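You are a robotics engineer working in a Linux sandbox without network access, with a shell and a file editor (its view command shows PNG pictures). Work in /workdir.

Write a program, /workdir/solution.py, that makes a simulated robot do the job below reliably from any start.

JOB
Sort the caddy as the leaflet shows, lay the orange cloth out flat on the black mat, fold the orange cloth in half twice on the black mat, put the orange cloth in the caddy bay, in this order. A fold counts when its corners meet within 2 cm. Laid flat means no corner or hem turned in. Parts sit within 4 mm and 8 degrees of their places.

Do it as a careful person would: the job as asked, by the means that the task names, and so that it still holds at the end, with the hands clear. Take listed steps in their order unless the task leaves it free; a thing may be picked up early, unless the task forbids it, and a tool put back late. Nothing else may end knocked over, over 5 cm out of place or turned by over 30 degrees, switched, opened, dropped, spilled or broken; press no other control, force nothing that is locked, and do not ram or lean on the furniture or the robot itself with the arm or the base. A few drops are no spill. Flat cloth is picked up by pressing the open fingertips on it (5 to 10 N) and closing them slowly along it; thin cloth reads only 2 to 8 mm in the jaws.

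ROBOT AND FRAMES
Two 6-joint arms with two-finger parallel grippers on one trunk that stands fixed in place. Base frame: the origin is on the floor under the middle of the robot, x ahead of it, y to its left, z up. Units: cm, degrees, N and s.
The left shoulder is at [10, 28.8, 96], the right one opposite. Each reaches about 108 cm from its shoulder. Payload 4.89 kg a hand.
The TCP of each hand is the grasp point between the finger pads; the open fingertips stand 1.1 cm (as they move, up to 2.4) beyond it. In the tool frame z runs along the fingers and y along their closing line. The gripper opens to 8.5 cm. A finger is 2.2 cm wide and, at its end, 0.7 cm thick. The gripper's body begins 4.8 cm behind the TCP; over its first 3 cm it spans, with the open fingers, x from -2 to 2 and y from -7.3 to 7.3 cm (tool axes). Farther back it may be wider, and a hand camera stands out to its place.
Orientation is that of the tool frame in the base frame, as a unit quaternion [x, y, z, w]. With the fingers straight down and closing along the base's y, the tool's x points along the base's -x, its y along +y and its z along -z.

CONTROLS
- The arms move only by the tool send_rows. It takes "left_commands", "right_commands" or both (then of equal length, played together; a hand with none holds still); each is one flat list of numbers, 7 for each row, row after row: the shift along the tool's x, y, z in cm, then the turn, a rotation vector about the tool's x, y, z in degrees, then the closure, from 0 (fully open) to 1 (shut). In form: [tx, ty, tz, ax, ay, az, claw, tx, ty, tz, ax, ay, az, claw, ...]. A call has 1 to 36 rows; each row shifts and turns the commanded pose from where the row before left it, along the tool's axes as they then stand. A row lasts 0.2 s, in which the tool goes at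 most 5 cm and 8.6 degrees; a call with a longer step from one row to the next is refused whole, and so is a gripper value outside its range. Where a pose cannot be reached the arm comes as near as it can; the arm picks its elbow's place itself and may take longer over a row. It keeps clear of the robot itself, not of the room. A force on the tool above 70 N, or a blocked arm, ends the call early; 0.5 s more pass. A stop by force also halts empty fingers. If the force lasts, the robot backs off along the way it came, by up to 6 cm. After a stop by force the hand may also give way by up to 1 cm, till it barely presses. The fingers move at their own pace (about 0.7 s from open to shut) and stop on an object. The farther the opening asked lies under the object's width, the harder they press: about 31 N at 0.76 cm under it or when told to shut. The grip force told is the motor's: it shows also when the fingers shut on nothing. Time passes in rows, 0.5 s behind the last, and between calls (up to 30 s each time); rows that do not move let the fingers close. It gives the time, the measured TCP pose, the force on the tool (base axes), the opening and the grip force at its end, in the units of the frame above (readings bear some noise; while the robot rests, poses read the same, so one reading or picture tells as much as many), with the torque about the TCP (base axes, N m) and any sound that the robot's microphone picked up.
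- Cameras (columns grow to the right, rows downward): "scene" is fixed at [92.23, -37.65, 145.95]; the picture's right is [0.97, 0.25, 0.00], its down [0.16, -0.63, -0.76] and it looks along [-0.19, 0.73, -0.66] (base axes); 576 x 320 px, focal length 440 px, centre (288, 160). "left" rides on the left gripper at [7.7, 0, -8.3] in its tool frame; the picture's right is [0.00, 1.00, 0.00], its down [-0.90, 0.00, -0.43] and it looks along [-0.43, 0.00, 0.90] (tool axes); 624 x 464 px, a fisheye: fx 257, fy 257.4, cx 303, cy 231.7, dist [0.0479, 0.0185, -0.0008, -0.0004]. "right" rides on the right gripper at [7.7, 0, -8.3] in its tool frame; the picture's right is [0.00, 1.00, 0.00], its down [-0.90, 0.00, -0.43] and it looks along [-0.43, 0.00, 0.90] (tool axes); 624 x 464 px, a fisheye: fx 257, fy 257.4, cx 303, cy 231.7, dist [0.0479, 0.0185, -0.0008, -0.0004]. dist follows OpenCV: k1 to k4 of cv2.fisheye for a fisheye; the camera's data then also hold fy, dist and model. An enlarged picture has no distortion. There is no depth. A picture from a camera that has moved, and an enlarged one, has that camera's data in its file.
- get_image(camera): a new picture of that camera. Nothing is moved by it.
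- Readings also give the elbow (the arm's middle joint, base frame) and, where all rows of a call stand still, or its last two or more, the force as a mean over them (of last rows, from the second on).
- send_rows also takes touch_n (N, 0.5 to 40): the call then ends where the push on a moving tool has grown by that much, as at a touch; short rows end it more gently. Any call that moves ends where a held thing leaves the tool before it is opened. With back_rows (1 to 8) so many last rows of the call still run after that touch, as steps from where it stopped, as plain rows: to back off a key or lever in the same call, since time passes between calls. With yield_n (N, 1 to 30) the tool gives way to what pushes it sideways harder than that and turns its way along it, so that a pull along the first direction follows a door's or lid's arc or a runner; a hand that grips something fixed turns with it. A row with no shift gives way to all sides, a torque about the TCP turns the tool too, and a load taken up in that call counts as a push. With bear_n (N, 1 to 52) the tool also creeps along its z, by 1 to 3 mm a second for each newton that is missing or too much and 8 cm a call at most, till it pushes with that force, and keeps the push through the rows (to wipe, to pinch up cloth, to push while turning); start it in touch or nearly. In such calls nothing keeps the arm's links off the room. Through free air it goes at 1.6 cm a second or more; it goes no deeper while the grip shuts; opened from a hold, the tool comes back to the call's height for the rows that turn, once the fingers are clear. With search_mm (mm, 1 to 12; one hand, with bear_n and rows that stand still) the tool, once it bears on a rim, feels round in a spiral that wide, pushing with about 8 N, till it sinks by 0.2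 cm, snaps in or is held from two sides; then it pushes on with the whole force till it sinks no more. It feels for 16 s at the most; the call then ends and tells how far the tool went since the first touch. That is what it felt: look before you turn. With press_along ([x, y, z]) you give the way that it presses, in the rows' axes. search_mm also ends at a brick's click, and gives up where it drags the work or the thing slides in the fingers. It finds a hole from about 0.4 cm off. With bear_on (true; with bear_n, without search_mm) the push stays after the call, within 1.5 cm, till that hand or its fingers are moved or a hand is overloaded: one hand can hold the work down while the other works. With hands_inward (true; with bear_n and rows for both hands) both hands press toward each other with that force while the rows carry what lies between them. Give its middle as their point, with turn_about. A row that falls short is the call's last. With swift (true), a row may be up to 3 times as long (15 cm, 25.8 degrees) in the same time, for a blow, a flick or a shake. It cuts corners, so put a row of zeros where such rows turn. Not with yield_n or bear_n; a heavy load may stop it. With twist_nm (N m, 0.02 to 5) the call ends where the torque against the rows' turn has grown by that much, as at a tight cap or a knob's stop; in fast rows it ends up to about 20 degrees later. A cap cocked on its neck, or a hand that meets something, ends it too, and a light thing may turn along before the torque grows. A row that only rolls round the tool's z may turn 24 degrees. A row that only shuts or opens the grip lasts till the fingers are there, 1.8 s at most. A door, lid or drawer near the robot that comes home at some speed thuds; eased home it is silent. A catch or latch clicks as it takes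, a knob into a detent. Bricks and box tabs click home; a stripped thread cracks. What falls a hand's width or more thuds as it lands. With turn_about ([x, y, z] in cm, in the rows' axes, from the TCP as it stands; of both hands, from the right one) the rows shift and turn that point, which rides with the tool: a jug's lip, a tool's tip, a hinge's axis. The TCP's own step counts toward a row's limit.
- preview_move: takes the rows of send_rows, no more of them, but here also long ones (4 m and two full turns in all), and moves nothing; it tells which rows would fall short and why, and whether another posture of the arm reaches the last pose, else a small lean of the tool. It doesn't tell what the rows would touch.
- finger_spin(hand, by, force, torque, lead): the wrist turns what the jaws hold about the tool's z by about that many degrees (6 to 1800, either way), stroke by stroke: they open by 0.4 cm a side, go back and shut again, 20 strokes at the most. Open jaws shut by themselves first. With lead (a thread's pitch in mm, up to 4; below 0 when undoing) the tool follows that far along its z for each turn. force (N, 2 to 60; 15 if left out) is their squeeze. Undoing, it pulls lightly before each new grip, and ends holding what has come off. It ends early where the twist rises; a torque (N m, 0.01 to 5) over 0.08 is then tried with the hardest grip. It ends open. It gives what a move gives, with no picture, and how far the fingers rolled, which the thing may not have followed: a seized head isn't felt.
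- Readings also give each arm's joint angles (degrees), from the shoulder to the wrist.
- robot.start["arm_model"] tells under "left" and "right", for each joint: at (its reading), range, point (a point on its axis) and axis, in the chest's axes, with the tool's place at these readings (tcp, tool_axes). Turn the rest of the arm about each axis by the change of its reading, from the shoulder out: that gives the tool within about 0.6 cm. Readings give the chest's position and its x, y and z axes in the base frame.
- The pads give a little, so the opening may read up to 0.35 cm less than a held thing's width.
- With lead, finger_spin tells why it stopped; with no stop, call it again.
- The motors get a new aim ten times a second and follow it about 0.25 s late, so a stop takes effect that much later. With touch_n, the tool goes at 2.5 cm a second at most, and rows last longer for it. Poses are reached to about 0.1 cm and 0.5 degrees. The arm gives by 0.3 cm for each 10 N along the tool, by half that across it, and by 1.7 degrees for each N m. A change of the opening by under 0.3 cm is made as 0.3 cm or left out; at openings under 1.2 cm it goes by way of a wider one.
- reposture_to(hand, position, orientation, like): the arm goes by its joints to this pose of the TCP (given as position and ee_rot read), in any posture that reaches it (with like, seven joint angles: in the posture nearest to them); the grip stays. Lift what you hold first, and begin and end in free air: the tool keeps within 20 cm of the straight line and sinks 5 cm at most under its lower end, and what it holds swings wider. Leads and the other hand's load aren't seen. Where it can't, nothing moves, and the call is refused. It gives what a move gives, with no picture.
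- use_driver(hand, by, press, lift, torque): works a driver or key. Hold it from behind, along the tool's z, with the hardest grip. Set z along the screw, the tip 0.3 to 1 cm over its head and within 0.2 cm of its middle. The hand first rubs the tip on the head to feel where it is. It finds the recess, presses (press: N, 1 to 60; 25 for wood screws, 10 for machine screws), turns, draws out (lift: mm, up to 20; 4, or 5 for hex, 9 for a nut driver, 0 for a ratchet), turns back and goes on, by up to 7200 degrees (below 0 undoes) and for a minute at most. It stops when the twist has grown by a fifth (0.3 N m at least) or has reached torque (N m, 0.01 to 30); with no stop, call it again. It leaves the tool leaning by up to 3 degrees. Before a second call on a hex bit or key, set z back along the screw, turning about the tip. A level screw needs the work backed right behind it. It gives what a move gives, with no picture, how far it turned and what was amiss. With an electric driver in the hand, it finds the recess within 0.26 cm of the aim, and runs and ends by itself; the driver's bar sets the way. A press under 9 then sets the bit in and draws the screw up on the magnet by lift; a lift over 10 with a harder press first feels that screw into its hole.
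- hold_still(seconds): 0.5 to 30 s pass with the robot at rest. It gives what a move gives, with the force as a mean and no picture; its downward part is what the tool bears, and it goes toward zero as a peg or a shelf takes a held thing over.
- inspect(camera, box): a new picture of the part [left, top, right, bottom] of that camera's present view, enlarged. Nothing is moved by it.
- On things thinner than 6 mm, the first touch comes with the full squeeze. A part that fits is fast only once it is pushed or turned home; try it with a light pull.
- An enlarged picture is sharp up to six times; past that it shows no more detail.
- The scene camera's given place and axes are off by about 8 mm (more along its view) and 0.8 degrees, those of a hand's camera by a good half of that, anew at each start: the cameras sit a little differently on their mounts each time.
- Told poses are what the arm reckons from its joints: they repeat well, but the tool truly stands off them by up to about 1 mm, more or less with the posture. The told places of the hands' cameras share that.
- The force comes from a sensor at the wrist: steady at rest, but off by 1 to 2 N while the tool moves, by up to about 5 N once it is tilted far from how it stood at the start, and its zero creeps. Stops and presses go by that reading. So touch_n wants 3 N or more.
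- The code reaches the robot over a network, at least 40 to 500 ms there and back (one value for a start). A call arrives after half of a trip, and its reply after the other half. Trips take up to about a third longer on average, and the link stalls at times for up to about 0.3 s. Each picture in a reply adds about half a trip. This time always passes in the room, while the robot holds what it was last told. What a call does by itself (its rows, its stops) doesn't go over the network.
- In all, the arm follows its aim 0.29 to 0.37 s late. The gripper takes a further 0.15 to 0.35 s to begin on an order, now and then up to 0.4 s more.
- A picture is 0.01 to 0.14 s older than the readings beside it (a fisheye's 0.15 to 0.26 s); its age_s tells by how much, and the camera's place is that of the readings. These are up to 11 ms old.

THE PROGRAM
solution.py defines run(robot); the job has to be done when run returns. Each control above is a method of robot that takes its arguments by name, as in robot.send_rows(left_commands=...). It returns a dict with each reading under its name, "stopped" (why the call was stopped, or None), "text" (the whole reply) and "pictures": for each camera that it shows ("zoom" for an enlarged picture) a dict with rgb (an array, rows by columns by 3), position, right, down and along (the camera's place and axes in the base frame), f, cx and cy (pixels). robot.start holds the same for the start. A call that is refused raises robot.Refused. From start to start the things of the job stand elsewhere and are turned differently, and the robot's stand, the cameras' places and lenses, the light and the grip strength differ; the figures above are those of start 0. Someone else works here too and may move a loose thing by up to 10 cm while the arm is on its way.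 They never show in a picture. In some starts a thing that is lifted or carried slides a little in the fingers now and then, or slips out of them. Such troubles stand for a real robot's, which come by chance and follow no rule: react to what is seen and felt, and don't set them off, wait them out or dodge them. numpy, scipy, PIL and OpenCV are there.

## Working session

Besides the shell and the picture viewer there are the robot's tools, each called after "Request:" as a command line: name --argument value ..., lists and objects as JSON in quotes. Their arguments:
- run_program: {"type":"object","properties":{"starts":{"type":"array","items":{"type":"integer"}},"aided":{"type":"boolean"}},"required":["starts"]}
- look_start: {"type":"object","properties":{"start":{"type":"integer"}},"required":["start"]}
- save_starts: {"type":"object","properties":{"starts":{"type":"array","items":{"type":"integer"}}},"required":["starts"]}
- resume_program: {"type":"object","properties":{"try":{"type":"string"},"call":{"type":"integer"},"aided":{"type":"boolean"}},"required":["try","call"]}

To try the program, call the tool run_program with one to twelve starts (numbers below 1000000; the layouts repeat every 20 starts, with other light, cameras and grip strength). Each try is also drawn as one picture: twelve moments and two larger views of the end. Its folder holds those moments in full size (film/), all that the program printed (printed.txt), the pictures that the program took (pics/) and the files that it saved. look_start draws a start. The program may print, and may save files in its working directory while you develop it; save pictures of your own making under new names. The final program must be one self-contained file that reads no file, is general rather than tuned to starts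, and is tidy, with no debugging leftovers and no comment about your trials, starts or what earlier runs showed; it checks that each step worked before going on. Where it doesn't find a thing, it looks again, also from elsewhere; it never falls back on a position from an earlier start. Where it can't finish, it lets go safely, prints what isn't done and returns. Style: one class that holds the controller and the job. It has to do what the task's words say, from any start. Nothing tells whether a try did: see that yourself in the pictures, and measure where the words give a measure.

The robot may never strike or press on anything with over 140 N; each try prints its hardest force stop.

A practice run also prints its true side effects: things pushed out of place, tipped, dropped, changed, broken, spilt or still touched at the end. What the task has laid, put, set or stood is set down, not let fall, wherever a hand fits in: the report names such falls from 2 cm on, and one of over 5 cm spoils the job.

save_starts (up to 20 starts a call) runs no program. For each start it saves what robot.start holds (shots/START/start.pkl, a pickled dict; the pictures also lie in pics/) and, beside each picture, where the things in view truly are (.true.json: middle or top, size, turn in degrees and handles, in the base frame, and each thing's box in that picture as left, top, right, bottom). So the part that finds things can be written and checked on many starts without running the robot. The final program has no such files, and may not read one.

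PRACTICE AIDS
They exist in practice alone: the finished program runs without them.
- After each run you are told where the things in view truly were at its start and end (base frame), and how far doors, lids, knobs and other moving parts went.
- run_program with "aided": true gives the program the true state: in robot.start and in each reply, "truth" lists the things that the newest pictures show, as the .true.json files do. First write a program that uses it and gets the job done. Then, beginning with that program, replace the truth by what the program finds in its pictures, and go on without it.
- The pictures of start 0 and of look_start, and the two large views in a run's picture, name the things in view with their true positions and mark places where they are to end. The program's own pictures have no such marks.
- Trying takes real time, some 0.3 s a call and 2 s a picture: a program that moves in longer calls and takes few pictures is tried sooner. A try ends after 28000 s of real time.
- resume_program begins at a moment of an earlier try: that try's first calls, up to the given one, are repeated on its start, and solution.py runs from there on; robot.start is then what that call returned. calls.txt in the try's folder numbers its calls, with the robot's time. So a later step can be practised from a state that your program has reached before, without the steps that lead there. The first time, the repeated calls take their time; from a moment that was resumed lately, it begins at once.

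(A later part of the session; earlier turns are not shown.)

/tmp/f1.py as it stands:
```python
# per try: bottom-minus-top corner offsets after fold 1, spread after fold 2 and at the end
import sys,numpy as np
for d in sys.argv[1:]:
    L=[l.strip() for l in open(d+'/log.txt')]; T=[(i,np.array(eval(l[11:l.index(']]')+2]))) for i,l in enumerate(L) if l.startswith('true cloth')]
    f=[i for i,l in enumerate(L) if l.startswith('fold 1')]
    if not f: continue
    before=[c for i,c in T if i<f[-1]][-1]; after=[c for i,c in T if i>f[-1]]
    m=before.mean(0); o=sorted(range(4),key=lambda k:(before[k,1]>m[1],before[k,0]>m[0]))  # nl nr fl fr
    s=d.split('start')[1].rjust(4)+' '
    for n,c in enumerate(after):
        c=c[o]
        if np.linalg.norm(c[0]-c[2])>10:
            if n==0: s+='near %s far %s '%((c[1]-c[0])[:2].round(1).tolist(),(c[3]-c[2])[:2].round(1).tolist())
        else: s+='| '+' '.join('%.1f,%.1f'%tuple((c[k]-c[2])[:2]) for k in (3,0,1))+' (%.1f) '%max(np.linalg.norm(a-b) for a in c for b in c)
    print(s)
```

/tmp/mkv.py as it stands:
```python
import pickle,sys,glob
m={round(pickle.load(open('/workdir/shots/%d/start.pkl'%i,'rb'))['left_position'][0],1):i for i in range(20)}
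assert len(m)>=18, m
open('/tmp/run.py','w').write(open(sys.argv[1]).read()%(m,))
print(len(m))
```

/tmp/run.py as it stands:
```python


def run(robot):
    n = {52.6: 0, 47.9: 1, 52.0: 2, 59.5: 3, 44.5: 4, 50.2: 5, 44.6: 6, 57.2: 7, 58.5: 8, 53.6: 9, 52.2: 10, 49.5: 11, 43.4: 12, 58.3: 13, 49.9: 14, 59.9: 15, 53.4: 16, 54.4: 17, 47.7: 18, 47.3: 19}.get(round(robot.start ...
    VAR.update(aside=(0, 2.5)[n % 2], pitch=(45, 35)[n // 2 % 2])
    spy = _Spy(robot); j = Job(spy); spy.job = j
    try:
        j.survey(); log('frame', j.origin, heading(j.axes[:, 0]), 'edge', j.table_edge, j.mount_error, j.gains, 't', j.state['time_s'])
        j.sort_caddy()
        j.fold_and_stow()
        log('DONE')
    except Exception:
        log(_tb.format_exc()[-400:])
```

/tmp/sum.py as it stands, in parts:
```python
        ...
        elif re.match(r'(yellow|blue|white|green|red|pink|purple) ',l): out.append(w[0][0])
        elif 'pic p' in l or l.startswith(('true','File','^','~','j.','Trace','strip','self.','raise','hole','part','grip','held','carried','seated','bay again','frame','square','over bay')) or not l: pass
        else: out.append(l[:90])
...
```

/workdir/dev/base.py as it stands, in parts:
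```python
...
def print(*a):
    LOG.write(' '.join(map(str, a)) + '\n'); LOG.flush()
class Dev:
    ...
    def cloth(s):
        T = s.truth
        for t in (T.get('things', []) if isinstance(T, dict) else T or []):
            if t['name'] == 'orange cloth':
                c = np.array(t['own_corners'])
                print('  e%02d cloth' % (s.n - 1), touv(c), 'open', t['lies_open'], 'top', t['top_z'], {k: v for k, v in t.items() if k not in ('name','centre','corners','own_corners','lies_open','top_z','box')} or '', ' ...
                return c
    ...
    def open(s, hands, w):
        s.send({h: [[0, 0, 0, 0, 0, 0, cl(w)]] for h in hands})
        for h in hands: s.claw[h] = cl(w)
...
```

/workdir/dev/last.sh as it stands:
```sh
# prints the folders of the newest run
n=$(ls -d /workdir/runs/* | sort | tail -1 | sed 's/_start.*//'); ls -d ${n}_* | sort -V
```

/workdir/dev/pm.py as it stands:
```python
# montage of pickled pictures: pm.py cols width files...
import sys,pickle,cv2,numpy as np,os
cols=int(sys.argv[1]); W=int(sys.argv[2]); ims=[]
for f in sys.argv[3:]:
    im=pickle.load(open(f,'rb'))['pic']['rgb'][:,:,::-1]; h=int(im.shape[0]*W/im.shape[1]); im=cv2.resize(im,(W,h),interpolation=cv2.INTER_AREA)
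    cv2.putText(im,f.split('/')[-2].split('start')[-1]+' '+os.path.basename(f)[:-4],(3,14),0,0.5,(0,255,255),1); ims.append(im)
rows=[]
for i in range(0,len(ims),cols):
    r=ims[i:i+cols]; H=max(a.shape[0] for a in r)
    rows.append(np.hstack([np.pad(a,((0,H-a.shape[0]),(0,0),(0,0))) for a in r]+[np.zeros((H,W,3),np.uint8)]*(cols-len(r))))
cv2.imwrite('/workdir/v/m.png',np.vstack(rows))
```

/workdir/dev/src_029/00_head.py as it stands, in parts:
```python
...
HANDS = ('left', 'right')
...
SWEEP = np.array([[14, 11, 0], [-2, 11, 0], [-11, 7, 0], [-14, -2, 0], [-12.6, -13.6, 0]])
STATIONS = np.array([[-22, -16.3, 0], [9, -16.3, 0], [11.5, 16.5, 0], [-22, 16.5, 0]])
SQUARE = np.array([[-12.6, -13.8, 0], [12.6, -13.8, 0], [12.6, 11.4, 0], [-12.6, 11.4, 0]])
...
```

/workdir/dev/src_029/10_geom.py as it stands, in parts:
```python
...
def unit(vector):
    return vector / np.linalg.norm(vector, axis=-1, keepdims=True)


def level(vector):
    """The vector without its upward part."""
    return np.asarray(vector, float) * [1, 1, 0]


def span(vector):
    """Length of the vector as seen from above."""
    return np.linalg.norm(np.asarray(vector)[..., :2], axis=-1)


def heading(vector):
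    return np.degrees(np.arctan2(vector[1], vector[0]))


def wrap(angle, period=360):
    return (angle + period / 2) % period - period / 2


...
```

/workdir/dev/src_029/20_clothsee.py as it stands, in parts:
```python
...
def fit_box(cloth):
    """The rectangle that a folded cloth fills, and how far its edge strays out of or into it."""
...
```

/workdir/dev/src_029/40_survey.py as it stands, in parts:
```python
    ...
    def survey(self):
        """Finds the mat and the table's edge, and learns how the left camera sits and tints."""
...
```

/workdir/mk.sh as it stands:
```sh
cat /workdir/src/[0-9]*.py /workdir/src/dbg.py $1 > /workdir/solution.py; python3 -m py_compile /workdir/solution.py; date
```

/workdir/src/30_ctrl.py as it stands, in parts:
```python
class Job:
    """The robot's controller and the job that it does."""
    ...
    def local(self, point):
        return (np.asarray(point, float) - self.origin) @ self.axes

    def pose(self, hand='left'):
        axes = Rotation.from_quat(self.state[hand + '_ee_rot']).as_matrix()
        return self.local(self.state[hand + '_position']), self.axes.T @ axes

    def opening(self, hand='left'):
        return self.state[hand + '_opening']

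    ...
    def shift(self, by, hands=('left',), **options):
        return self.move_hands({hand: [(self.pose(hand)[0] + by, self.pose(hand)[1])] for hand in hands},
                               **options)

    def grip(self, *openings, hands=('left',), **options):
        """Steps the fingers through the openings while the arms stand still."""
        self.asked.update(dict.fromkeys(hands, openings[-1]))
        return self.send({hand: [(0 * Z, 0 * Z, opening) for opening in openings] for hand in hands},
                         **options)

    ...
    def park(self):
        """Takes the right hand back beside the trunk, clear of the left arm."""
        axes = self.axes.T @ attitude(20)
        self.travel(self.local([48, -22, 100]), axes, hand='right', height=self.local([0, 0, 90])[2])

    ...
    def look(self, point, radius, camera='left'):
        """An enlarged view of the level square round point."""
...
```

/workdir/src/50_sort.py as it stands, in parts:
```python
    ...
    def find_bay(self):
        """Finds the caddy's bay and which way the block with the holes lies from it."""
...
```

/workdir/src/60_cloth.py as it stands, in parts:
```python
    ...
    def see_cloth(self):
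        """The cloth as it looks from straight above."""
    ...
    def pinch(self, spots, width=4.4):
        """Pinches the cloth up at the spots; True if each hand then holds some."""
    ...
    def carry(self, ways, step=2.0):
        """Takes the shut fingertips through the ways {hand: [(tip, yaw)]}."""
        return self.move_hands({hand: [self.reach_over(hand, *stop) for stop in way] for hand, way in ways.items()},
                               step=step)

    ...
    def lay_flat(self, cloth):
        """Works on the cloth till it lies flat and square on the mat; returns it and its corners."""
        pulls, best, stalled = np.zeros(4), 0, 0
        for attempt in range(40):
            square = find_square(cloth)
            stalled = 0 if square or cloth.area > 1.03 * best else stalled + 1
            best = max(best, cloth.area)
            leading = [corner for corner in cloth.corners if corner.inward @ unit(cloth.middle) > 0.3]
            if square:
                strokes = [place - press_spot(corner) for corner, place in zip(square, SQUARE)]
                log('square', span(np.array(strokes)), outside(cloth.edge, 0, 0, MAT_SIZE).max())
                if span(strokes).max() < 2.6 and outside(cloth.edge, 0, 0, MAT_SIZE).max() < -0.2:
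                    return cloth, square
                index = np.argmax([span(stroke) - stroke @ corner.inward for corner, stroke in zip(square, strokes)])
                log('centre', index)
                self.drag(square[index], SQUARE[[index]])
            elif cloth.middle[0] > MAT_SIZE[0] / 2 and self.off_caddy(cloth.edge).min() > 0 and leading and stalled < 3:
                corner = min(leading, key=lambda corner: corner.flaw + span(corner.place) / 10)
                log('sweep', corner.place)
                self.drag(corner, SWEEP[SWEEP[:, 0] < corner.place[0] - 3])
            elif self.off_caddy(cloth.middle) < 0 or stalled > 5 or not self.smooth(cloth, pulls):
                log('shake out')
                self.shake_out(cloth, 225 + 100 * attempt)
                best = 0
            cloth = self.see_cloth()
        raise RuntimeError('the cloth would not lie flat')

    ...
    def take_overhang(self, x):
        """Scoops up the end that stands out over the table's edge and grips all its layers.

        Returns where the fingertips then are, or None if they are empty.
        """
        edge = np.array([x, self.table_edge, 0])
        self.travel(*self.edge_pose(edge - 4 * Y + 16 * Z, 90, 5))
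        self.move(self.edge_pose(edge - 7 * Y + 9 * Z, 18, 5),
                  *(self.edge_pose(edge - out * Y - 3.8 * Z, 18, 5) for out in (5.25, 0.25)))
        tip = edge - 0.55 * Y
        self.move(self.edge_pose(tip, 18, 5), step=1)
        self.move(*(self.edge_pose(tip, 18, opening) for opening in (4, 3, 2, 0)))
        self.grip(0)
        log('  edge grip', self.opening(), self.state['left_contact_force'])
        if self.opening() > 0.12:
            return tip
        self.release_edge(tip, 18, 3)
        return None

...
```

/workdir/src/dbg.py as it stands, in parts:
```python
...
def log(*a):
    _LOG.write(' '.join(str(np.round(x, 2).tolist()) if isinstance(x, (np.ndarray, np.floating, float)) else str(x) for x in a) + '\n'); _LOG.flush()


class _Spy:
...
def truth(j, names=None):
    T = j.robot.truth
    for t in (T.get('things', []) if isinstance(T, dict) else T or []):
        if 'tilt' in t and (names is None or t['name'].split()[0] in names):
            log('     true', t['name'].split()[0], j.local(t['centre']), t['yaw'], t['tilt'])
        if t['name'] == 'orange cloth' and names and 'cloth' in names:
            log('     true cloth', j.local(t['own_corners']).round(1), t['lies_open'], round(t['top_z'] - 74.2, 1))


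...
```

View /workdir/v/m.png

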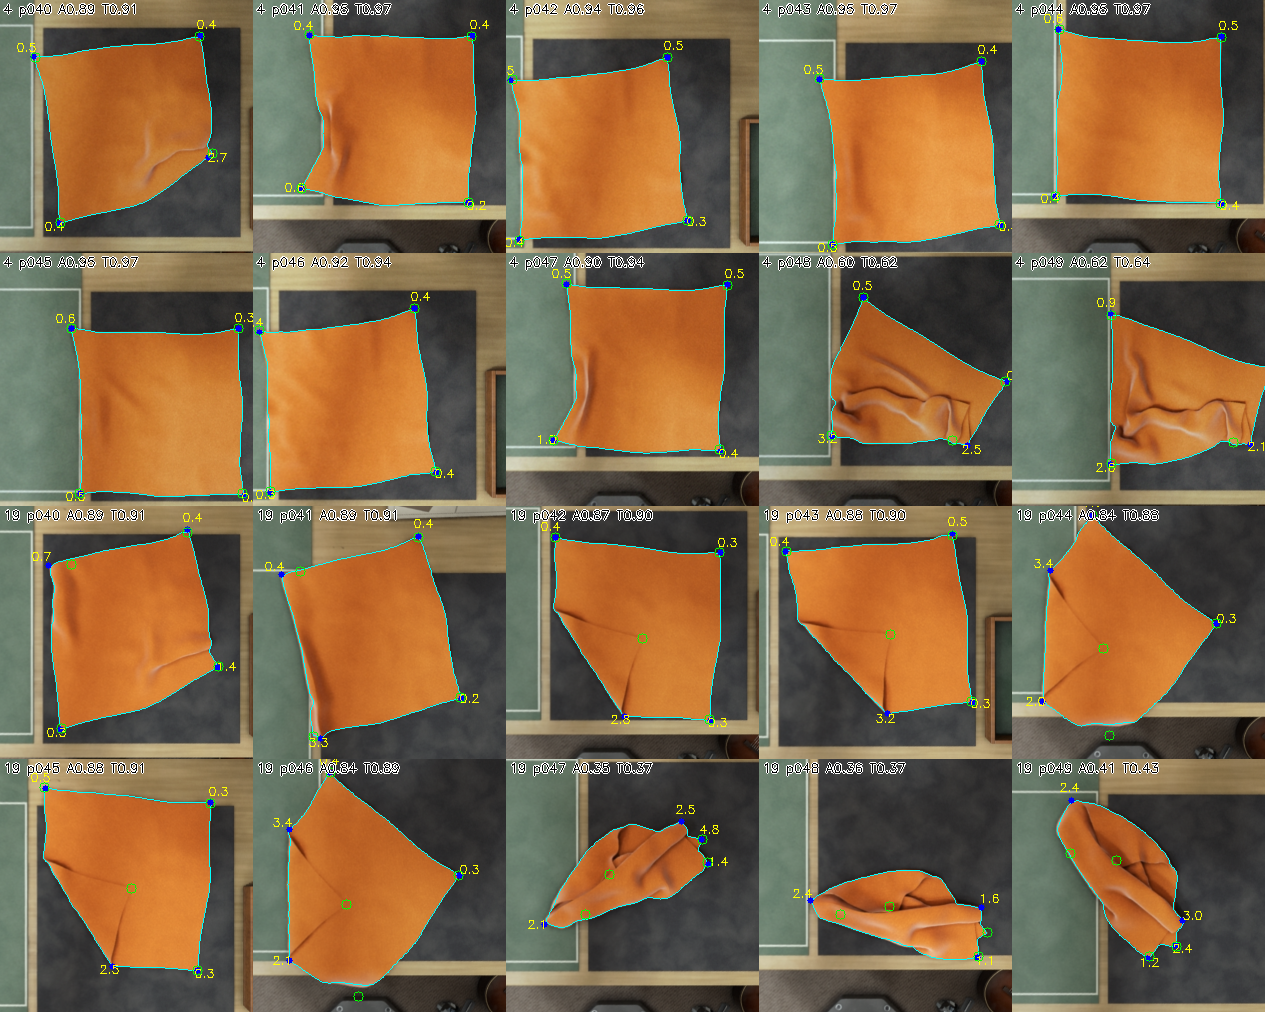

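```bash
cd /workdir; python3 - <<'E'
def sub(f,a,b,n=1):
    s=open(f).read(); assert s.count(a)>=1,(f,a); open(f,'w').write(s.replace(a,b,n))
sub('src/00_head.py',"[[-22, -16.3, 0], [9, -16.3, 0], [11.5, 16.5, 0], [-22, 16.5, 0]]","[[-15.3, -16.3, 0], [14, -16.3, 0], [14, 17, 0], [-15.3, 17, 0]]")
E
cat > /tmp/run3.py <<'E'


def snap(j, tag):
    p = j.pose()[0]
    log('snap', tag, j.opening('right'), j.opening('left'), p, j.state['left_contact_force'])
    j.look(np.array([p[0], -1, p[2] / 2]), 17, 'scene')
    j.robot.inspect(camera='left', box=[150, 200, 460, 463])


def fold_once(self, cloth, square):
    spots = {}
    for hand, (a, b) in (('right', square[:2]), ('left', square[2:])):
        middle, inward = (a.place + b.place) / 2, np.cross(Z, unit(b.place - a.place))
        nearest = cloth.edge[span(cloth.edge - middle).argmin()]
        spots[hand] = (level(middle + ((nearest - middle) @ inward + 1.6) * inward) - 0.3 * X,
                       wrap(heading(inward) - 90, 180) + 90)
    if self.pinch(spots):
        snap(self, 'pinched')
        across = np.cross(unit(spots['left'][0] - spots['right'][0]), Z)
        for stops in (((0, 15), (-7, 17), (-15, 14.5)), ((-11, 11.5), (1, 10.2), (5.5, 6.5), (9, 3), (11, 0.6))):
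            self.carry({hand: [(place + side * across + height * Z, yaw) for side, height in stops]
                        for hand, (place, yaw) in spots.items()}, step=1.7)
            log('  fold 1', self.opening('right'), self.opening('left'))
            snap(self, 'carried')
    self.grip(3, hands=HANDS)
    snap(self, 'opened')
    self.shift(5 * Z, HANDS, step=1.5)
    snap(self, 'lifted')
    self.park()


def run(robot):
    n = %s.get(round(robot.start['left_position'][0], 1), 0)
    spy = _Spy(robot); j = Job(spy); spy.job = j
    try:
        j.survey(); j.find_bay()
        fold_once(j, *j.lay_flat(j.see_cloth()))
        log('state', 1, *fit_box(j.see_cloth()))
        log('DONE')
    except Exception:
        log(_tb.format_exc()[-400:])
E
sed -i 's/for attempt in range(40):/for attempt in range(VAR.get("tries", 12)):/' src/60_cloth.py
python3 /tmp/mkv.py /tmp/run3.py; sh mk.sh /tmp/run.py; sed -i "s/'square','over bay'/'square','over bay','snap'/" /tmp/sum.py
```

```text
20
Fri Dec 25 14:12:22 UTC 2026
```

Request:
run_program --starts '[0,4,5,6,7,16,19,17]' --aided true

```text
start 0: the program ran to its end; ended at 201 s after 108 calls; force stops 0; side effects: none; picture: runs/031_start0/film.png
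truly, at the start (base frame, cm): blue guitar polish bottle middle [83.8, 27.0, 79.1], turned -45.0 degrees; yellow fretboard oil bottle middle [88.5, 22.3, 78.6], turned -45.0 degrees; green string cleaner bottle middle [77.4, 25.3, 78.1], turned -45.0 degrees; white nut lubricant bottle middle [86.8, 15.9, 77.6], turned -45.0 degrees; red wax pot middle [75.7, 18.9, 76.5], turned -45.0 degrees; purple coarse fret eraser middle [80.4, 14.2, 76.7], turned -45.0 degrees; pink fine fret eraser middle [82.1, 20.6, 76.7], turned -45.0 degrees; orange cloth middle [96.6, 35.7, 75.6], its own corners [[96.6, 45.8, 74.1], [87.1, 35.0, 74.1], [99.2, 26.5, 74.1], [108.1, 36.4, 74.2]], 32% lying open; black mat top [66.5, 44.6, 74.2], turned -45.0 degrees; caddy bay top [82.1, 20.6, 74.7], turned -45.0 degrees
truly, at the end (base frame, cm): blue guitar polish bottle middle [83.8, 27.0, 79.1], turned -45.0 degrees; yellow fretboard oil bottle middle [88.5, 22.3, 78.6], turned -45.0 degrees; green string cleaner bottle middle [77.4, 25.3, 78.1], turned -45.0 degrees; white nut lubricant bottle middle [86.8, 15.9, 77.6], turned -45.0 degrees; red wax pot middle [75.7, 18.9, 76.5], turned -45.0 degrees; purple coarse fret eraser middle [80.4, 14.2, 76.7], turned -45.0 degrees; pink fine fret eraser middle [82.1, 20.6, 76.7], turned -45.0 degrees; orange cloth middle [68.9, 40.0, 74.4], its own corners [[74.2, 54.9, 74.6], [54.3, 35.0, 74.5], [54.7, 34.9, 74.3], [75.0, 53.9, 74.3]], 51% lying open; black mat top [66.5, 44.6, 74.2], turned -45.0 degrees; caddy bay top [82.1, 20.6, 74.7], turned -45.0 degrees

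start 4: the program ran to its end; ended at 256 s after 108 calls; force stops 0; side effects: none; picture: runs/031_start4/film.png
truly, at the start (base frame, cm): blue guitar polish bottle middle [83.8, 27.0, 79.1], turned -45.0 degrees; yellow fretboard oil bottle middle [88.5, 22.3, 78.6], turned -45.0 degrees; green string cleaner bottle middle [77.4, 25.3, 78.1], turned -45.0 degrees; white nut lubricant bottle middle [86.8, 15.9, 77.6], turned -45.0 degrees; red wax pot middle [75.7, 18.9, 76.5], turned -45.0 degrees; purple coarse fret eraser middle [80.4, 14.2, 76.7], turned -45.0 degrees; pink fine fret eraser middle [82.1, 20.6, 76.7], turned -45.0 degrees; orange cloth middle [96.6, 35.7, 75.6], its own corners [[96.6, 45.8, 74.1], [87.1, 35.0, 74.1], [99.2, 26.5, 74.1], [108.1, 36.4, 74.2]], 32% lying open; black mat top [66.5, 44.6, 74.2], turned -45.0 degrees; caddy bay top [82.1, 20.6, 74.7], turned -45.0 degrees; blue t-shirt middle [32.8, 81.8, 77.1], its own corners (two of the hem, then the upper outer ends) [[25.4, 80.7, 74.4], [29.5, 80.1, 74.4], [39.2, 78.4, 74.3], [22.3, 84.5, 74.3]], the middle of its top edge [43.8, 88.8, 75.6], 18% lying open
truly, at the end (base frame, cm): blue guitar polish bottle middle [83.8, 27.0, 79.1], turned -45.0 degrees; yellow fretboard oil bottle middle [88.5, 22.3, 78.6], turned -45.0 degrees; green string cleaner bottle middle [77.4, 25.3, 78.1], turned -45.0 degrees; white nut lubricant bottle middle [86.8, 15.9, 77.6], turned -45.0 degrees; red wax pot middle [75.7, 18.9, 76.5], turned -45.0 degrees; purple coarse fret eraser middle [80.4, 14.2, 76.7], turned -45.0 degrees; pink fine fret eraser middle [82.1, 20.6, 76.7], turned -45.0 degrees; orange cloth middle [69.0, 39.9, 74.4], its own corners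 [[74.5, 54.9, 74.5], [54.8, 34.8, 74.5], [54.6, 34.7, 74.3], [74.6, 54.0, 74.3]], 52% lying open; black mat top [66.5, 44.6, 74.2], turned -45.0 degrees; caddy bay top [82.1, 20.6, 74.7], turned -45.0 degrees

start 5: the program ran to its end; ended at 232 s after 108 calls; force stops 0; side effects: none; picture: runs/031_start5/film.png
truly, at the start (base frame, cm): blue guitar polish bottle middle [83.8, 27.0, 79.1], turned -45.0 degrees; yellow fretboard oil bottle middle [88.5, 22.3, 78.6], turned -45.0 degrees; green string cleaner bottle middle [77.4, 25.2, 78.1], turned -45.0 degrees; white nut lubricant bottle middle [86.8, 15.9, 77.6], turned -45.0 degrees; red wax pot middle [75.7, 18.9, 76.5], turned -45.0 degrees; purple coarse fret eraser middle [80.4, 14.2, 76.7], turned -45.0 degrees; pink fine fret eraser middle [82.1, 20.6, 76.7], turned -45.0 degrees; orange cloth middle [96.6, 35.7, 75.6], its own corners [[96.6, 45.8, 74.1], [87.1, 35.0, 74.1], [99.2, 26.5, 74.1], [108.1, 36.4, 74.2]], 32% lying open; black mat top [66.5, 44.6, 74.2], turned -45.0 degrees; caddy bay top [82.1, 20.6, 74.7], turned -45.0 degrees; blue t-shirt middle [32.9, 81.8, 77.1], its own corners (two of the hem, then the upper outer ends) [[25.4, 80.7, 74.4], [29.5, 80.1, 74.4], [39.2, 78.3, 74.3], [22.3, 84.5, 74.3]], the middle of its top edge [43.8, 88.8, 75.6], 18% lying open
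truly, at the end (base frame, cm): blue guitar polish bottle middle [83.8, 27.0, 79.1], turned -45.0 degrees; yellow fretboard oil bottle middle [88.5, 22.3, 78.6], turned -45.0 degrees; green string cleaner bottle middle [77.4, 25.2, 78.1], turned -45.0 degrees; white nut lubricant bottle middle [86.8, 15.9, 77.6], turned -45.0 degrees; red wax pot middle [75.7, 18.9, 76.5], turned -45.0 degrees; purple coarse fret eraser middle [80.4, 14.2, 76.7], turned -45.0 degrees; pink fine fret eraser middle [82.1, 20.6, 76.7], turned -45.0 degrees; orange cloth middle [69.0, 40.2, 74.4], its own corners [[74.4, 55.2, 74.5], [54.3, 35.5, 74.5], [54.7, 35.1, 74.3], [74.8, 54.3, 74.3]], 52% lying open; black mat top [66.5, 44.6, 74.2], turned -45.0 degrees; caddy bay top [82.1, 20.6, 74.7], turned -45.0 degrees

start 6: the program ran to its end; ended at 179 s after 92 calls; force stops 0; side effects: none; picture: runs/031_start6/film.png
truly, at the start (base frame, cm): blue guitar polish bottle middle [83.8, 27.0, 79.1], turned -45.0 degrees; yellow fretboard oil bottle middle [88.5, 22.3, 78.6], turned -45.0 degrees; green string cleaner bottle middle [77.4, 25.2, 78.1], turned -45.0 degrees; white nut lubricant bottle middle [86.8, 15.9, 77.6], turned -45.0 degrees; red wax pot middle [75.7, 18.9, 76.5], turned -45.0 degrees; purple coarse fret eraser middle [80.4, 14.2, 76.7], turned -45.0 degrees; pink fine fret eraser middle [82.1, 20.6, 76.7], turned -45.0 degrees; orange cloth middle [96.6, 35.7, 75.6], its own corners [[96.6, 45.8, 74.1], [87.1, 35.0, 74.1], [99.2, 26.5, 74.1], [108.1, 36.4, 74.2]], 32% lying open; black mat top [66.5, 44.6, 74.2], turned -45.0 degrees; caddy bay top [82.1, 20.6, 74.7], turned -45.0 degrees; care kit caddy middle [86.3, 16.3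, 75.3], turned -45.0 degrees; blue t-shirt middle [32.9, 81.8, 77.1], its own corners (two of the hem, then the upper outer ends) [[25.4, 80.7, 74.4], [29.5, 80.1, 74.4], [39.2, 78.3, 74.3], [22.3, 84.5, 74.3]], the middle of its top edge [43.8, 88.8, 75.6], 18% lying open
truly, at the end (base frame, cm): blue guitar polish bottle middle [83.8, 27.0, 79.1], turned -45.0 degrees; yellow fretboard oil bottle middle [88.5, 22.3, 78.6], turned -45.0 degrees; green string cleaner bottle middle [77.4, 25.2, 78.1], turned -45.0 degrees; white nut lubricant bottle middle [86.8, 15.9, 77.6], turned -45.0 degrees; red wax pot middle [75.7, 18.9, 76.5], turned -45.0 degrees; purple coarse fret eraser middle [80.4, 14.2, 76.7], turned -45.0 degrees; pink fine fret eraser middle [82.1, 20.6, 76.7], turned -45.0 degrees; orange cloth middle [68.7, 41.1, 74.4], its own corners [[75.0, 55.6, 74.7], [54.1, 37.1, 74.5], [54.2, 36.5, 74.3], [75.2, 54.9, 74.4]], 53% lying open; black mat top [66.5, 44.6, 74.2], turned -45.0 degrees; caddy bay top [82.1, 20.6, 74.7], turned -45.0 degrees

start 7: the program ran to its end; ended at 163 s after 92 calls; force stops 0; side effects: none; picture: runs/031_start7/film.png
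truly, at the start (base frame, cm): blue guitar polish bottle middle [83.8, 27.0, 79.1], turned -45.0 degrees; yellow fretboard oil bottle middle [88.5, 22.3, 78.6], turned -45.0 degrees; green string cleaner bottle middle [77.4, 25.2, 78.1], turned -45.0 degrees; white nut lubricant bottle middle [86.8, 15.9, 77.6], turned -45.0 degrees; red wax pot middle [75.7, 18.9, 76.5], turned -45.0 degrees; purple coarse fret eraser middle [80.4, 14.2, 76.7], turned -45.0 degrees; pink fine fret eraser middle [82.1, 20.6, 76.7], turned -45.0 degrees; orange cloth middle [96.6, 35.7, 75.6], its own corners [[96.6, 45.8, 74.1], [87.1, 35.0, 74.1], [99.2, 26.5, 74.1], [108.1, 36.4, 74.2]], 32% lying open; black mat top [66.5, 44.6, 74.2], turned -45.0 degrees; caddy bay top [82.1, 20.6, 74.7], turned -45.0 degrees
truly, at the end (base frame, cm): blue guitar polish bottle middle [83.8, 27.0, 79.1], turned -45.0 degrees; yellow fretboard oil bottle middle [88.5, 22.3, 78.6], turned -45.0 degrees; green string cleaner bottle middle [77.4, 25.2, 78.1], turned -45.0 degrees; white nut lubricant bottle middle [86.8, 15.9, 77.6], turned -45.0 degrees; red wax pot middle [75.7, 18.9, 76.5], turned -45.0 degrees; purple coarse fret eraser middle [80.4, 14.2, 76.7], turned -45.0 degrees; pink fine fret eraser middle [82.1, 20.6, 76.7], turned -45.0 degrees; orange cloth middle [69.7, 40.5, 74.5], its own corners [[77.0, 54.7, 74.6], [55.9, 36.1, 74.4], [55.0, 35.1, 74.3], [75.2, 54.0, 75.0]], 52% lying open; black mat top [66.5, 44.6, 74.2], turned -45.0 degrees; caddy bay top [82.1, 20.6, 74.7], turned -45.0 degrees

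start 16: the program ran to its end; ended at 242 s after 108 calls; force stops 0; side effects: none; picture: runs/031_start16/film.png
truly, at the start (base frame, cm): blue guitar polish bottle middle [83.8, 27.0, 79.1], turned -45.0 degrees; yellow fretboard oil bottle middle [88.5, 22.3, 78.6], turned -45.0 degrees; green string cleaner bottle middle [77.4, 25.2, 78.1], turned -45.0 degrees; white nut lubricant bottle middle [86.8, 15.9, 77.6], turned -45.0 degrees; red wax pot middle [75.7, 18.9, 76.5], turned -45.0 degrees; purple coarse fret eraser middle [80.4, 14.2, 76.7], turned -45.0 degrees; pink fine fret eraser middle [82.1, 20.6, 76.7], turned -45.0 degrees; orange cloth middle [96.6, 35.7, 75.6], its own corners [[96.6, 45.8, 74.1], [87.1, 35.0, 74.1], [99.2, 26.5, 74.1], [108.1, 36.4, 74.2]], 32% lying open; black mat top [66.5, 44.6, 74.2], turned -45.0 degrees; caddy bay top [82.1, 20.6, 74.7], turned -45.0 degrees; blue t-shirt middle [32.9, 81.8, 77.1], its own corners (two of the hem, then the upper outer ends) [[25.4, 80.7, 74.4], [29.5, 80.1, 74.4], [39.2, 78.3, 74.3], [22.3, 84.5, 74.3]], the middle of its top edge [43.8, 88.8, 75.6], 18% lying open
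truly, at the end (base frame, cm): blue guitar polish bottle middle [83.8, 27.0, 79.1], turned -45.0 degrees; yellow fretboard oil bottle middle [88.5, 22.3, 78.6], turned -45.0 degrees; green string cleaner bottle middle [77.4, 25.2, 78.1], turned -45.0 degrees; white nut lubricant bottle middle [86.8, 15.9, 77.6], turned -45.0 degrees; red wax pot middle [75.7, 18.9, 76.5], turned -45.0 degrees; purple coarse fret eraser middle [80.4, 14.2, 76.7], turned -45.0 degrees; pink fine fret eraser middle [82.1, 20.6, 76.7], turned -45.0 degrees; orange cloth middle [69.7, 39.8, 74.5], its own corners [[77.2, 53.8, 74.4], [55.7, 36.1, 74.5], [54.8, 35.2, 74.3], [75.9, 53.3, 74.4]], 51% lying open; black mat top [66.5, 44.6, 74.2], turned -45.0 degrees; caddy bay top [82.1, 20.6, 74.7], turned -45.0 degrees

start 19: the program ran to its end; ended at 228 s after 116 calls; force stops 0; side effects: none; picture: runs/031_start19/film.png
truly, at the start (base frame, cm): blue guitar polish bottle middle [83.8, 27.0, 79.1], turned -45.0 degrees; yellow fretboard oil bottle middle [88.5, 22.3, 78.6], turned -45.0 degrees; green string cleaner bottle middle [77.4, 25.2, 78.1], turned -45.0 degrees; white nut lubricant bottle middle [86.8, 15.9, 77.6], turned -45.0 degrees; red wax pot middle [75.7, 18.9, 76.5], turned -45.0 degrees; purple coarse fret eraser middle [80.4, 14.2, 76.7], turned -45.0 degrees; pink fine fret eraser middle [82.1, 20.6, 76.7], turned -45.0 degrees; orange cloth middle [96.6, 35.7, 75.6], its own corners [[96.6, 45.8, 74.1], [87.1, 35.0, 74.1], [99.2, 26.5, 74.1], [108.1, 36.4, 74.2]], 32% lying open; black mat top [66.5, 44.6, 74.2], turned -45.0 degrees; caddy bay top [82.1, 20.6, 74.7], turned -45.0 degrees
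truly, at the end (base frame, cm): blue guitar polish bottle middle [83.8, 27.0, 79.1], turned -45.0 degrees; yellow fretboard oil bottle middle [88.5, 22.3, 78.6], turned -45.0 degrees; green string cleaner bottle middle [77.4, 25.2, 78.1], turned -45.0 degrees; white nut lubricant bottle middle [86.8, 15.9, 77.6], turned -45.0 degrees; red wax pot middle [75.7, 18.9, 76.5], turned -45.0 degrees; purple coarse fret eraser middle [80.4, 14.2, 76.7], turned -45.0 degrees; pink fine fret eraser middle [82.1, 20.6, 76.7], turned -45.0 degrees; orange cloth middle [69.0, 39.0, 74.5], its own corners [[76.9, 52.9, 74.3], [55.0, 35.9, 74.5], [54.2, 34.7, 74.3], [75.4, 52.4, 74.3]], 52% lying open; black mat top [66.5, 44.6, 74.2], turned -45.0 degrees; caddy bay top [82.1, 20.6, 74.7], turned -45.0 degrees

start 17: the program ran to its end; ended at 211 s after 108 calls; force stops 0; side effects: none; picture: runs/031_start17/film.png
truly, at the start (base frame, cm): blue guitar polish bottle middle [83.8, 27.0, 79.1], turned -45.0 degrees; yellow fretboard oil bottle middle [88.5, 22.3, 78.6], turned -45.0 degrees; green string cleaner bottle middle [77.4, 25.3, 78.1], turned -45.0 degrees; white nut lubricant bottle middle [86.8, 15.9, 77.6], turned -45.0 degrees; red wax pot middle [75.7, 18.9, 76.5], turned -45.0 degrees; purple coarse fret eraser middle [80.4, 14.2, 76.7], turned -45.0 degrees; pink fine fret eraser middle [82.1, 20.6, 76.7], turned -45.0 degrees; orange cloth middle [96.6, 35.7, 75.6], its own corners [[96.6, 45.8, 74.1], [87.1, 35.0, 74.1], [99.2, 26.5, 74.1], [108.1, 36.4, 74.2]], 32% lying open; black mat top [66.5, 44.6, 74.2], turned -45.0 degrees; caddy bay top [82.1, 20.6, 74.7], turned -45.0 degrees
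truly, at the end (base frame, cm): blue guitar polish bottle middle [83.8, 27.0, 79.1], turned -45.0 degrees; yellow fretboard oil bottle middle [88.5, 22.3, 78.6], turned -45.0 degrees; green string cleaner bottle middle [77.4, 25.3, 78.1], turned -45.0 degrees; white nut lubricant bottle middle [86.8, 15.9, 77.6], turned -45.0 degrees; red wax pot middle [75.7, 18.9, 76.5], turned -45.0 degrees; purple coarse fret eraser middle [80.4, 14.2, 76.7], turned -45.0 degrees; pink fine fret eraser middle [82.1, 20.6, 76.7], turned -45.0 degrees; orange cloth middle [68.6, 40.6, 74.4], its own corners [[74.5, 55.4, 74.6], [53.9, 36.6, 74.5], [54.2, 36.1, 74.3], [74.8, 54.4, 74.3]], 52% lying open; black mat top [66.5, 44.6, 74.2], turned -45.0 degrees; caddy bay top [82.1, 20.6, 74.7], turned -45.0 degrees
```

```bash
cd /workdir; python3 /tmp/sum.py $(sh dev/last.sh) | cut -c1-700; python3 /tmp/f1.py $(sh dev/last.sh) | cut -c1-250
```

```text
0: | A0.31 sweep | A0.88 pull2 | A0.94 pull0 | A0.97 pull1 | A0.99 c3 | A0.99 c2 | A1.0 P0.25/0.25 | A0.5(m1.3) [13.61x27.5 b0.6] DONE
4: | A0.3 sweep | A0.89 pull2 | A0.95 pull0 | A0.97 pull1 | A1.0 c3 | A1.01 c2 | A1.01 P0.29/0.29 | A0.51(m1.0) [13.75x27.98 b0.68] DONE
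5: | A0.31 sweep | A0.89 pull2 | A0.94 pull0 | A0.96 pull1 | A1.0 c3 | A1.0 c2 | A1.0 P0.24/0.24 | A0.51(m1.0) [13.68x27.9 b0.62] DONE
6: | A0.31 sweep | A0.89 pull2 | A0.95 pull0 | A0.98 c2 | A0.99 P0.23/0.23 | A0.51(m0.7) [13.77x28.04 b0.59] DONE
7: | A0.3 sweep | A0.82 pull1 | A0.8 pull3 | A0.99 c1 | A1.0 P0.24/0.24 | A0.49(m1.9) [13.41x28.58 b1.62] DONE
16: | A0.31 sweep | A0.88 pull2 | A0.95 pull0 | A0.96 pull1 | A1.0 c3 | A1.0 c2 | A1.0 P0.27/0.2 | A0.5(m1.4) [13.51x28.53 b1.79] DONE
17: | A0.31 sweep | A0.9 pull2 | A0.95 pull0 | A0.98 pull1 | A1.01 c3 | A1.01 c2 | A1.01 P0.24/0.24 | A0.52(m1.1) [13.83x28.09 b0.48] DONE
19: | A0.31 sweep | A0.7 pull2 | A0.84 pull0 | A0.93 pull1 | A0.97 pull3 | A0.97 pull1 | A1.0 c3 | A1.01 P0.24/0.24 | A0.5(m1.7) [13.54x28.43 b1.64] DONE
   0 near [0.4, 0.2] far [1.3, -0.1] 
   4 near [-0.1, -0.2] far [0.8, -0.5] 
   5 near [0.5, 0.0] far [0.9, -0.4] 
   6 near [0.5, -0.4] far [0.6, -0.3] 
   7 near [0.1, -1.4] far [-0.8, -1.7] 
  16 near [0.0, -1.3] far [-0.5, -1.3] 
  17 near [0.5, -0.2] far [0.9, -0.5] 
  19 near [0.3, -1.4] far [-0.7, -1.5] 
```

```bash
cd /workdir; for s in 7 17; do grep "snap" runs/031_start$s/log.txt; done; fs=""; for s in 7 17; do d=runs/031_start$s; fs="$fs $(grep -A1 snap $d/log.txt | grep -o 'p0[0-9]*' | sed "s|^|$d/|; s|$|.pkl|")"; fs="$fs $(grep -A2 snap $d/log.txt | grep left | grep -o 'p0[0-9]*' | sed "s|^|$d/|; s|$|.pkl|")"; done; python3 dev/pm.py 5 330 $fs
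```

```text
snap pinched 0.24 0.24 [-1.55, 11.03, 3.13] [-1.5, -0.3, -0.1]
snap carried 0.24 0.24 [-16.52, 10.41, 16.95] [-1.5, -1.3, -0.4]
snap carried 0.24 0.24 [9.4, 11.43, 3.1] [-2.3, -0.8, 0.0]
snap opened 3.04 3.04 [9.39, 11.43, 3.08] [-0.8, 0.4, 0.1]
snap lifted 3.04 3.04 [9.42, 11.47, 8.02] [-0.7, 0.2, -1.1]
snap pinched 0.24 0.24 [-0.61, 10.48, 3.3] [0.2, -0.2, -0.4]
snap carried 0.24 0.24 [-15.58, 10.76, 16.96] [0.0, -0.8, 0.3]
snap carried 0.24 0.24 [10.44, 10.63, 3.12] [-0.3, -0.2, 0.7]
snap opened 2.96 2.96 [10.39, 10.65, 3.12] [-0.1, -0.1, 0.0]
snap lifted 2.96 2.96 [10.41, 10.63, 8.05] [-0.3, -0.3, -0.2]
```

View /workdir/v/m.png

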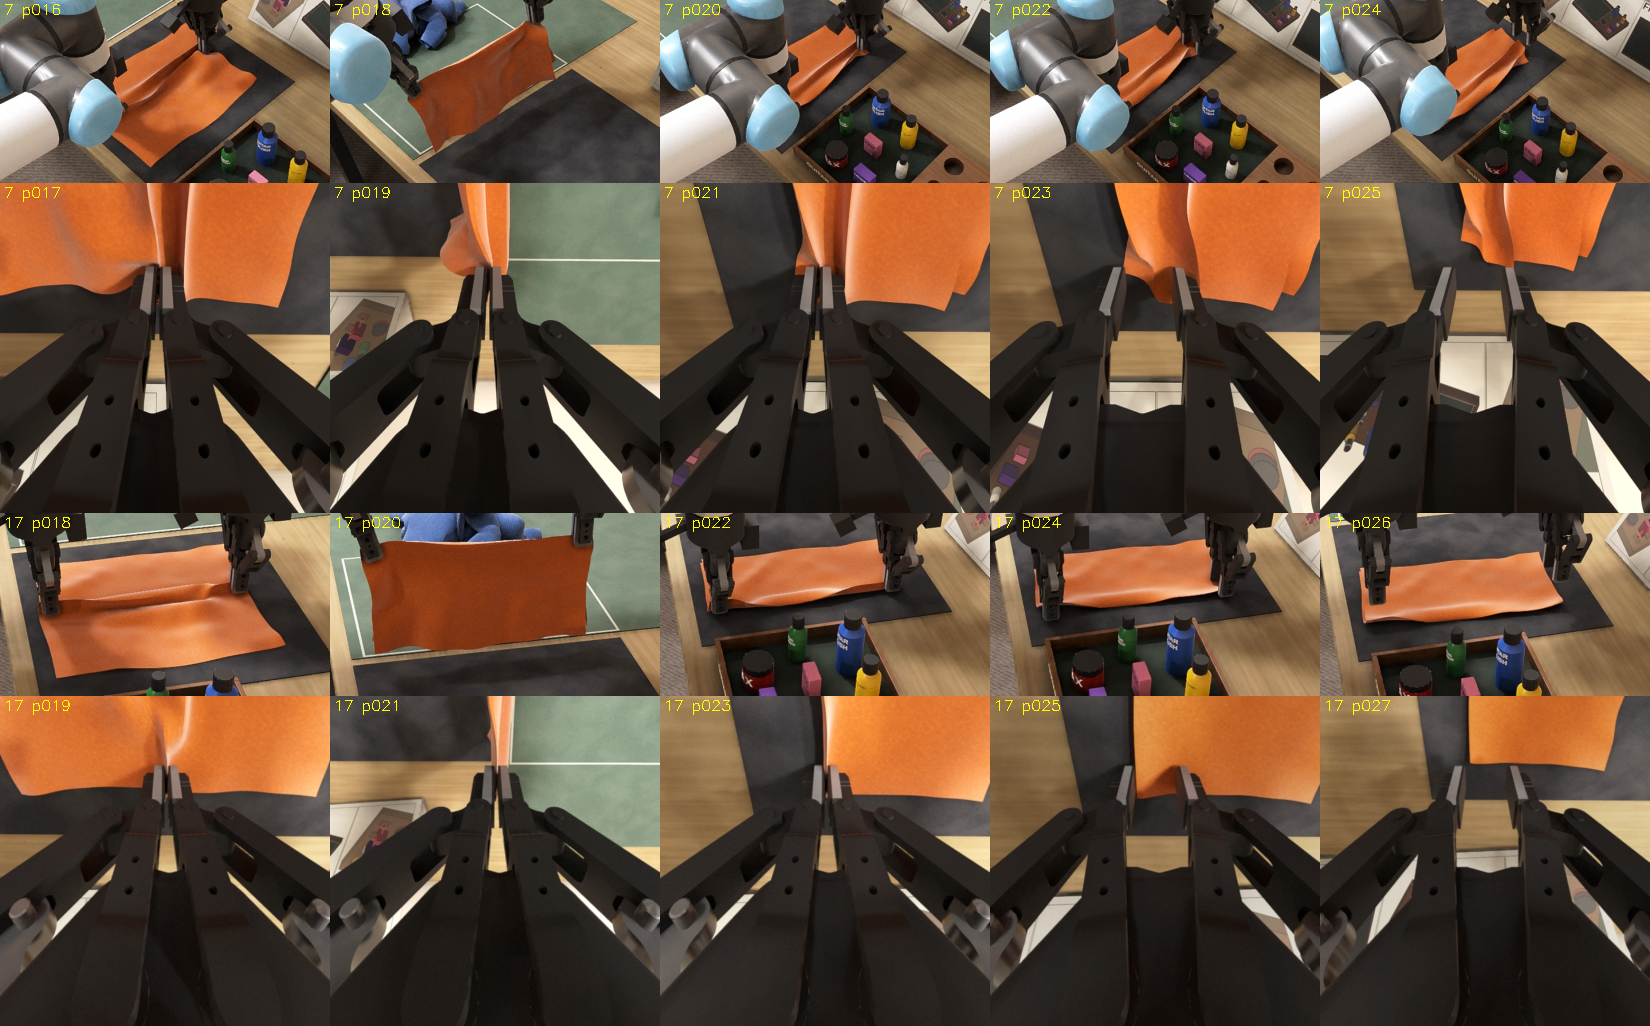

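```bash
cd /workdir; cat > /tmp/f2.py <<'E'
import sys,re,numpy as np
R=[]
for d in sys.argv[1:]:
    L=[l.strip() for l in open(d+'/log.txt')]; T=[(i,np.array(eval(l[11:l.index(']]')+2]))) for i,l in enumerate(L) if l.startswith('true cloth')]
    f=[i for i,l in enumerate(L) if l.startswith('fold 1')]
    if not f: continue
    k=max(i for i,l in enumerate(L) if l.startswith('pinch') and i<f[0])
    before=[c for i,c in T if i<k][-1]; after=[c for i,c in T if i>f[0]]
    if not after: continue
    m=before.mean(0); o=sorted(range(4),key=lambda k:(before[k,1]>m[1],before[k,0]>m[0])); b=before[o]; c=after[0][o]
    P=[np.array(eval(x)) for x in re.findall(r'\[[^\]]*\]',L[k])]
    if len(P)<2: continue
    out=[]
    for p,(a1,a2) in zip(P,(b[:2],b[2:])):
        u=(a2-a1)[:2]; w=np.linalg.norm(u); u/=w; e=(p-(a1+a2)/2)[:2]; out+=[e@u,e@[-u[1],u[0]],p[2],w]
    R.append((out[4],d.split('/')[-1].ljust(12)+'R off %.2f in %.2f z %.1f w %.1f | L off %.2f in %.2f z %.1f w %.1f '%tuple(out)+' near %s far %s '%((c[1]-c[0])[:2].round(1).tolist(),(c[3]-c[2])[:2].round(1).tolist())+'/'.join(re.findall(r', ([\d.]+)\)',L[k]))))
for r in sorted(R): print(r[1])
E
python3 /tmp/f2.py runs/029* runs/030* runs/031*
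```

```text
031_start19 R off -0.33 in 0.69 z 3.0 w 28.0 | L off -0.56 in -1.98 z 3.1 w 27.9  near [0.3, -1.4] far [-0.7, -1.5] 0.24/0.24
030_start10 R off -0.31 in 1.10 z 3.0 w 27.8 | L off -0.47 in -1.86 z 3.0 w 27.4  near [0.8, -0.2] far [0.6, -0.2] 0.24/0.32
030_start5  R off -0.32 in 0.84 z 3.1 w 28.0 | L off -0.44 in -1.80 z 3.2 w 27.5  near [0.5, -1.7] far [-2.6, -1.6] 0.24/0.24
031_start16 R off -0.26 in 0.85 z 3.1 w 28.1 | L off -0.42 in -1.85 z 3.1 w 27.8  near [0.0, -1.3] far [-0.5, -1.3] 0.27/0.2
030_start6  R off -0.13 in 1.05 z 3.0 w 28.0 | L off -0.39 in -1.90 z 3.1 w 27.4  near [0.7, -1.1] far [-0.3, -1.0] 0.23/0.19
030_start16 R off -0.30 in 0.95 z 3.1 w 28.2 | L off -0.38 in -1.74 z 3.2 w 27.5  near [-0.5, -1.2] far [-0.7, -1.3] 0.24/0.2
030_start17 R off -0.41 in 1.10 z 3.2 w 27.8 | L off -0.37 in -1.66 z 3.2 w 27.6  near [0.9, -0.2] far [0.9, -0.4] 0.24/0.24
030_start18 R off -0.27 in 0.84 z 3.3 w 27.9 | L off -0.34 in -1.70 z 3.2 w 27.3  near [0.3, -0.1] far [0.8, -0.3] 0.28/0.24
030_start3  R off -0.16 in 1.00 z 3.1 w 27.7 | L off -0.32 in -1.90 z 3.2 w 27.5  near [0.8, -0.4] far [1.0, -0.6] 0.23/0.23
031_start4  R off -0.25 in 0.95 z 3.0 w 27.9 | L off -0.31 in -1.95 z 3.1 w 27.6  near [-0.1, -0.2] far [0.8, -0.5] 0.29/0.29
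031_start5  R off -0.21 in 1.20 z 3.1 w 28.0 | L off -0.31 in -1.95 z 3.1 w 27.6  near [0.5, 0.0] far [0.9, -0.4] 0.24/0.24
030_start7  R off -0.20 in 0.95 z 3.0 w 28.0 | L off -0.31 in -1.75 z 3.2 w 27.8  near [0.7, -2.0] far [-0.6, -2.1] 0.24/0.2
031_start17 R off -0.31 in 1.00 z 3.1 w 28.0 | L off -0.30 in -1.80 z 3.3 w 27.6  near [0.5, -0.2] far [0.9, -0.5] 0.24/0.24
031_start0  R off -0.40 in 0.95 z 3.0 w 28.0 | L off -0.25 in -2.00 z 3.0 w 27.7  near [0.4, 0.2] far [1.3, -0.1] 0.25/0.25
030_start0  R off -0.23 in 0.89 z 3.0 w 28.0 | L off -0.22 in -1.85 z 3.1 w 27.3  near [0.5, -0.9] far [-0.6, -1.0] 0.25/0.25
031_start7  R off -0.15 in 0.95 z 3.1 w 28.1 | L off -0.21 in -1.85 z 3.1 w 26.8  near [0.1, -1.4] far [-0.8, -1.7] 0.24/0.24
031_start6  R off -0.47 in 0.79 z 3.0 w 27.5 | L off -0.14 in -1.41 z 3.1 w 27.8  near [0.5, -0.4] far [0.6, -0.3] 0.23/0.23
029_start1  R off -0.04 in 0.85 z 3.2 w 28.1 | L off -0.14 in -1.80 z 3.3 w 27.4  near [0.0, 0.0] far [0.7, -0.6] 0.28/0.24
029_start14 R off -0.23 in 0.79 z 3.0 w 28.0 | L off -0.13 in -1.65 z 3.2 w 27.5  near [0.5, -0.1] far [1.1, -0.5] 0.22/0.22
029_start10 R off -0.05 in 1.00 z 3.0 w 27.7 | L off -0.08 in -1.75 z 3.0 w 27.4  near [0.4, 0.1] far [0.9, -0.4] 0.32/0.24
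029_start2  R off -0.02 in 0.95 z 3.0 w 28.0 | L off -0.03 in -1.55 z 3.1 w 27.3  near [0.5, -0.1] far [0.9, -0.3] 0.25/0.25
029_start12 R off 0.14 in 1.00 z 3.0 w 27.9 | L off -0.03 in -1.85 z 3.2 w 27.5  near [0.4, -0.3] far [1.1, -0.5] 0.24/0.24
029_start11 R off -0.02 in 0.90 z 2.9 w 27.8 | L off -0.02 in -1.80 z 3.0 w 27.5  near [0.4, -0.3] far [1.0, -0.3] 0.29/0.29
030_start13 R off -0.29 in 0.85 z 3.1 w 28.0 | L off 0.01 in -1.95 z 3.2 w 27.7  near [0.5, 0.1] far [0.9, -0.6] 0.23/0.23
029_start15 R off 0.08 in 1.10 z 3.0 w 27.8 | L off 0.09 in -1.90 z 3.1 w 27.5  near [0.7, -0.3] far [0.7, -0.7] 0.23/0.23
029_start3  R off 0.19 in 0.80 z 3.2 w 28.0 | L off 0.25 in -1.90 z 3.3 w 27.3  near [3.2, -1.0] far [0.5, -1.3] 0.23/0.27
```

```bash
cd /workdir; cat > /tmp/run4.py <<'E'


def corners_true(j):
    T = j.robot.truth
    for t in (T.get('things', []) if isinstance(T, dict) else T or []):
        if t['name'] == 'orange cloth':
            return j.local(t['own_corners']).round(2).tolist()


def trial(self, cloth, square, width, off, inset):
    spots = {}; before = corners_true(self)
    for hand, (a, b) in (('right', square[:2]), ('left', square[2:])):
        middle, inward = (a.place + b.place) / 2, np.cross(Z, unit(b.place - a.place))
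        nearest = cloth.edge[span(cloth.edge - middle).argmin()]
        spots[hand] = (level(middle + ((nearest - middle) @ inward + inset) * inward) + off * X,
                       wrap(heading(inward) - 90, 180) + 90)
    ok = self.pinch(spots, width)
    op = [self.opening(h) for h in ('right', 'left')]
    self.shift(1.5 * Z, HANDS, step=1)
    n = self.robot.n
    self.robot.inspect(camera='right', box=[190, 220, 420, 400])
    self.robot.inspect(camera='left', box=[190, 220, 420, 400])
    log('TRIAL', repr(dict(w=width, off=off, inset=inset, before=before, after=corners_true(self), op=op, n=n + 1,
                           spots=[spots[h][0].round(2).tolist() for h in ('right', 'left')])))
    self.shift(-2.0 * Z, HANDS, step=1)
    self.grip(1.5, *np.arange(2, width + 1, 0.7), hands=HANDS, bear_n=5)
    self.shift(5 * Z, HANDS, step=1.5)
    self.park()


def run(robot):
    n = %s.get(round(robot.start['left_position'][0], 1), 0)
    grid = list(itertools.product((3.0, 3.6, 4.4, 5.0, 5.7), (-0.4, 0, 0.4), (1.6, 1.0)))
    np.random.default_rng(1).shuffle(grid); grid = grid * 10
    spy = _Spy(robot); j = Job(spy); spy.job = j
    try:
        j.survey(); j.find_bay()
        for w, off, inset in grid[8 * n:8 * n + 8]:
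            trial(j, *j.lay_flat(j.see_cloth()), float(w), float(off), float(inset))
            if j.state['time_s'] > 800: break
        log('DONE')
    except Exception:
        log(_tb.format_exc()[-400:])
E
python3 /tmp/mkv.py /tmp/run4.py; sh mk.sh /tmp/run.py; sed -i "s/'over bay','snap'/'over bay','snap','TRIAL'/" /tmp/sum.py
```

```text
20
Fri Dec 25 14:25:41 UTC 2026
```

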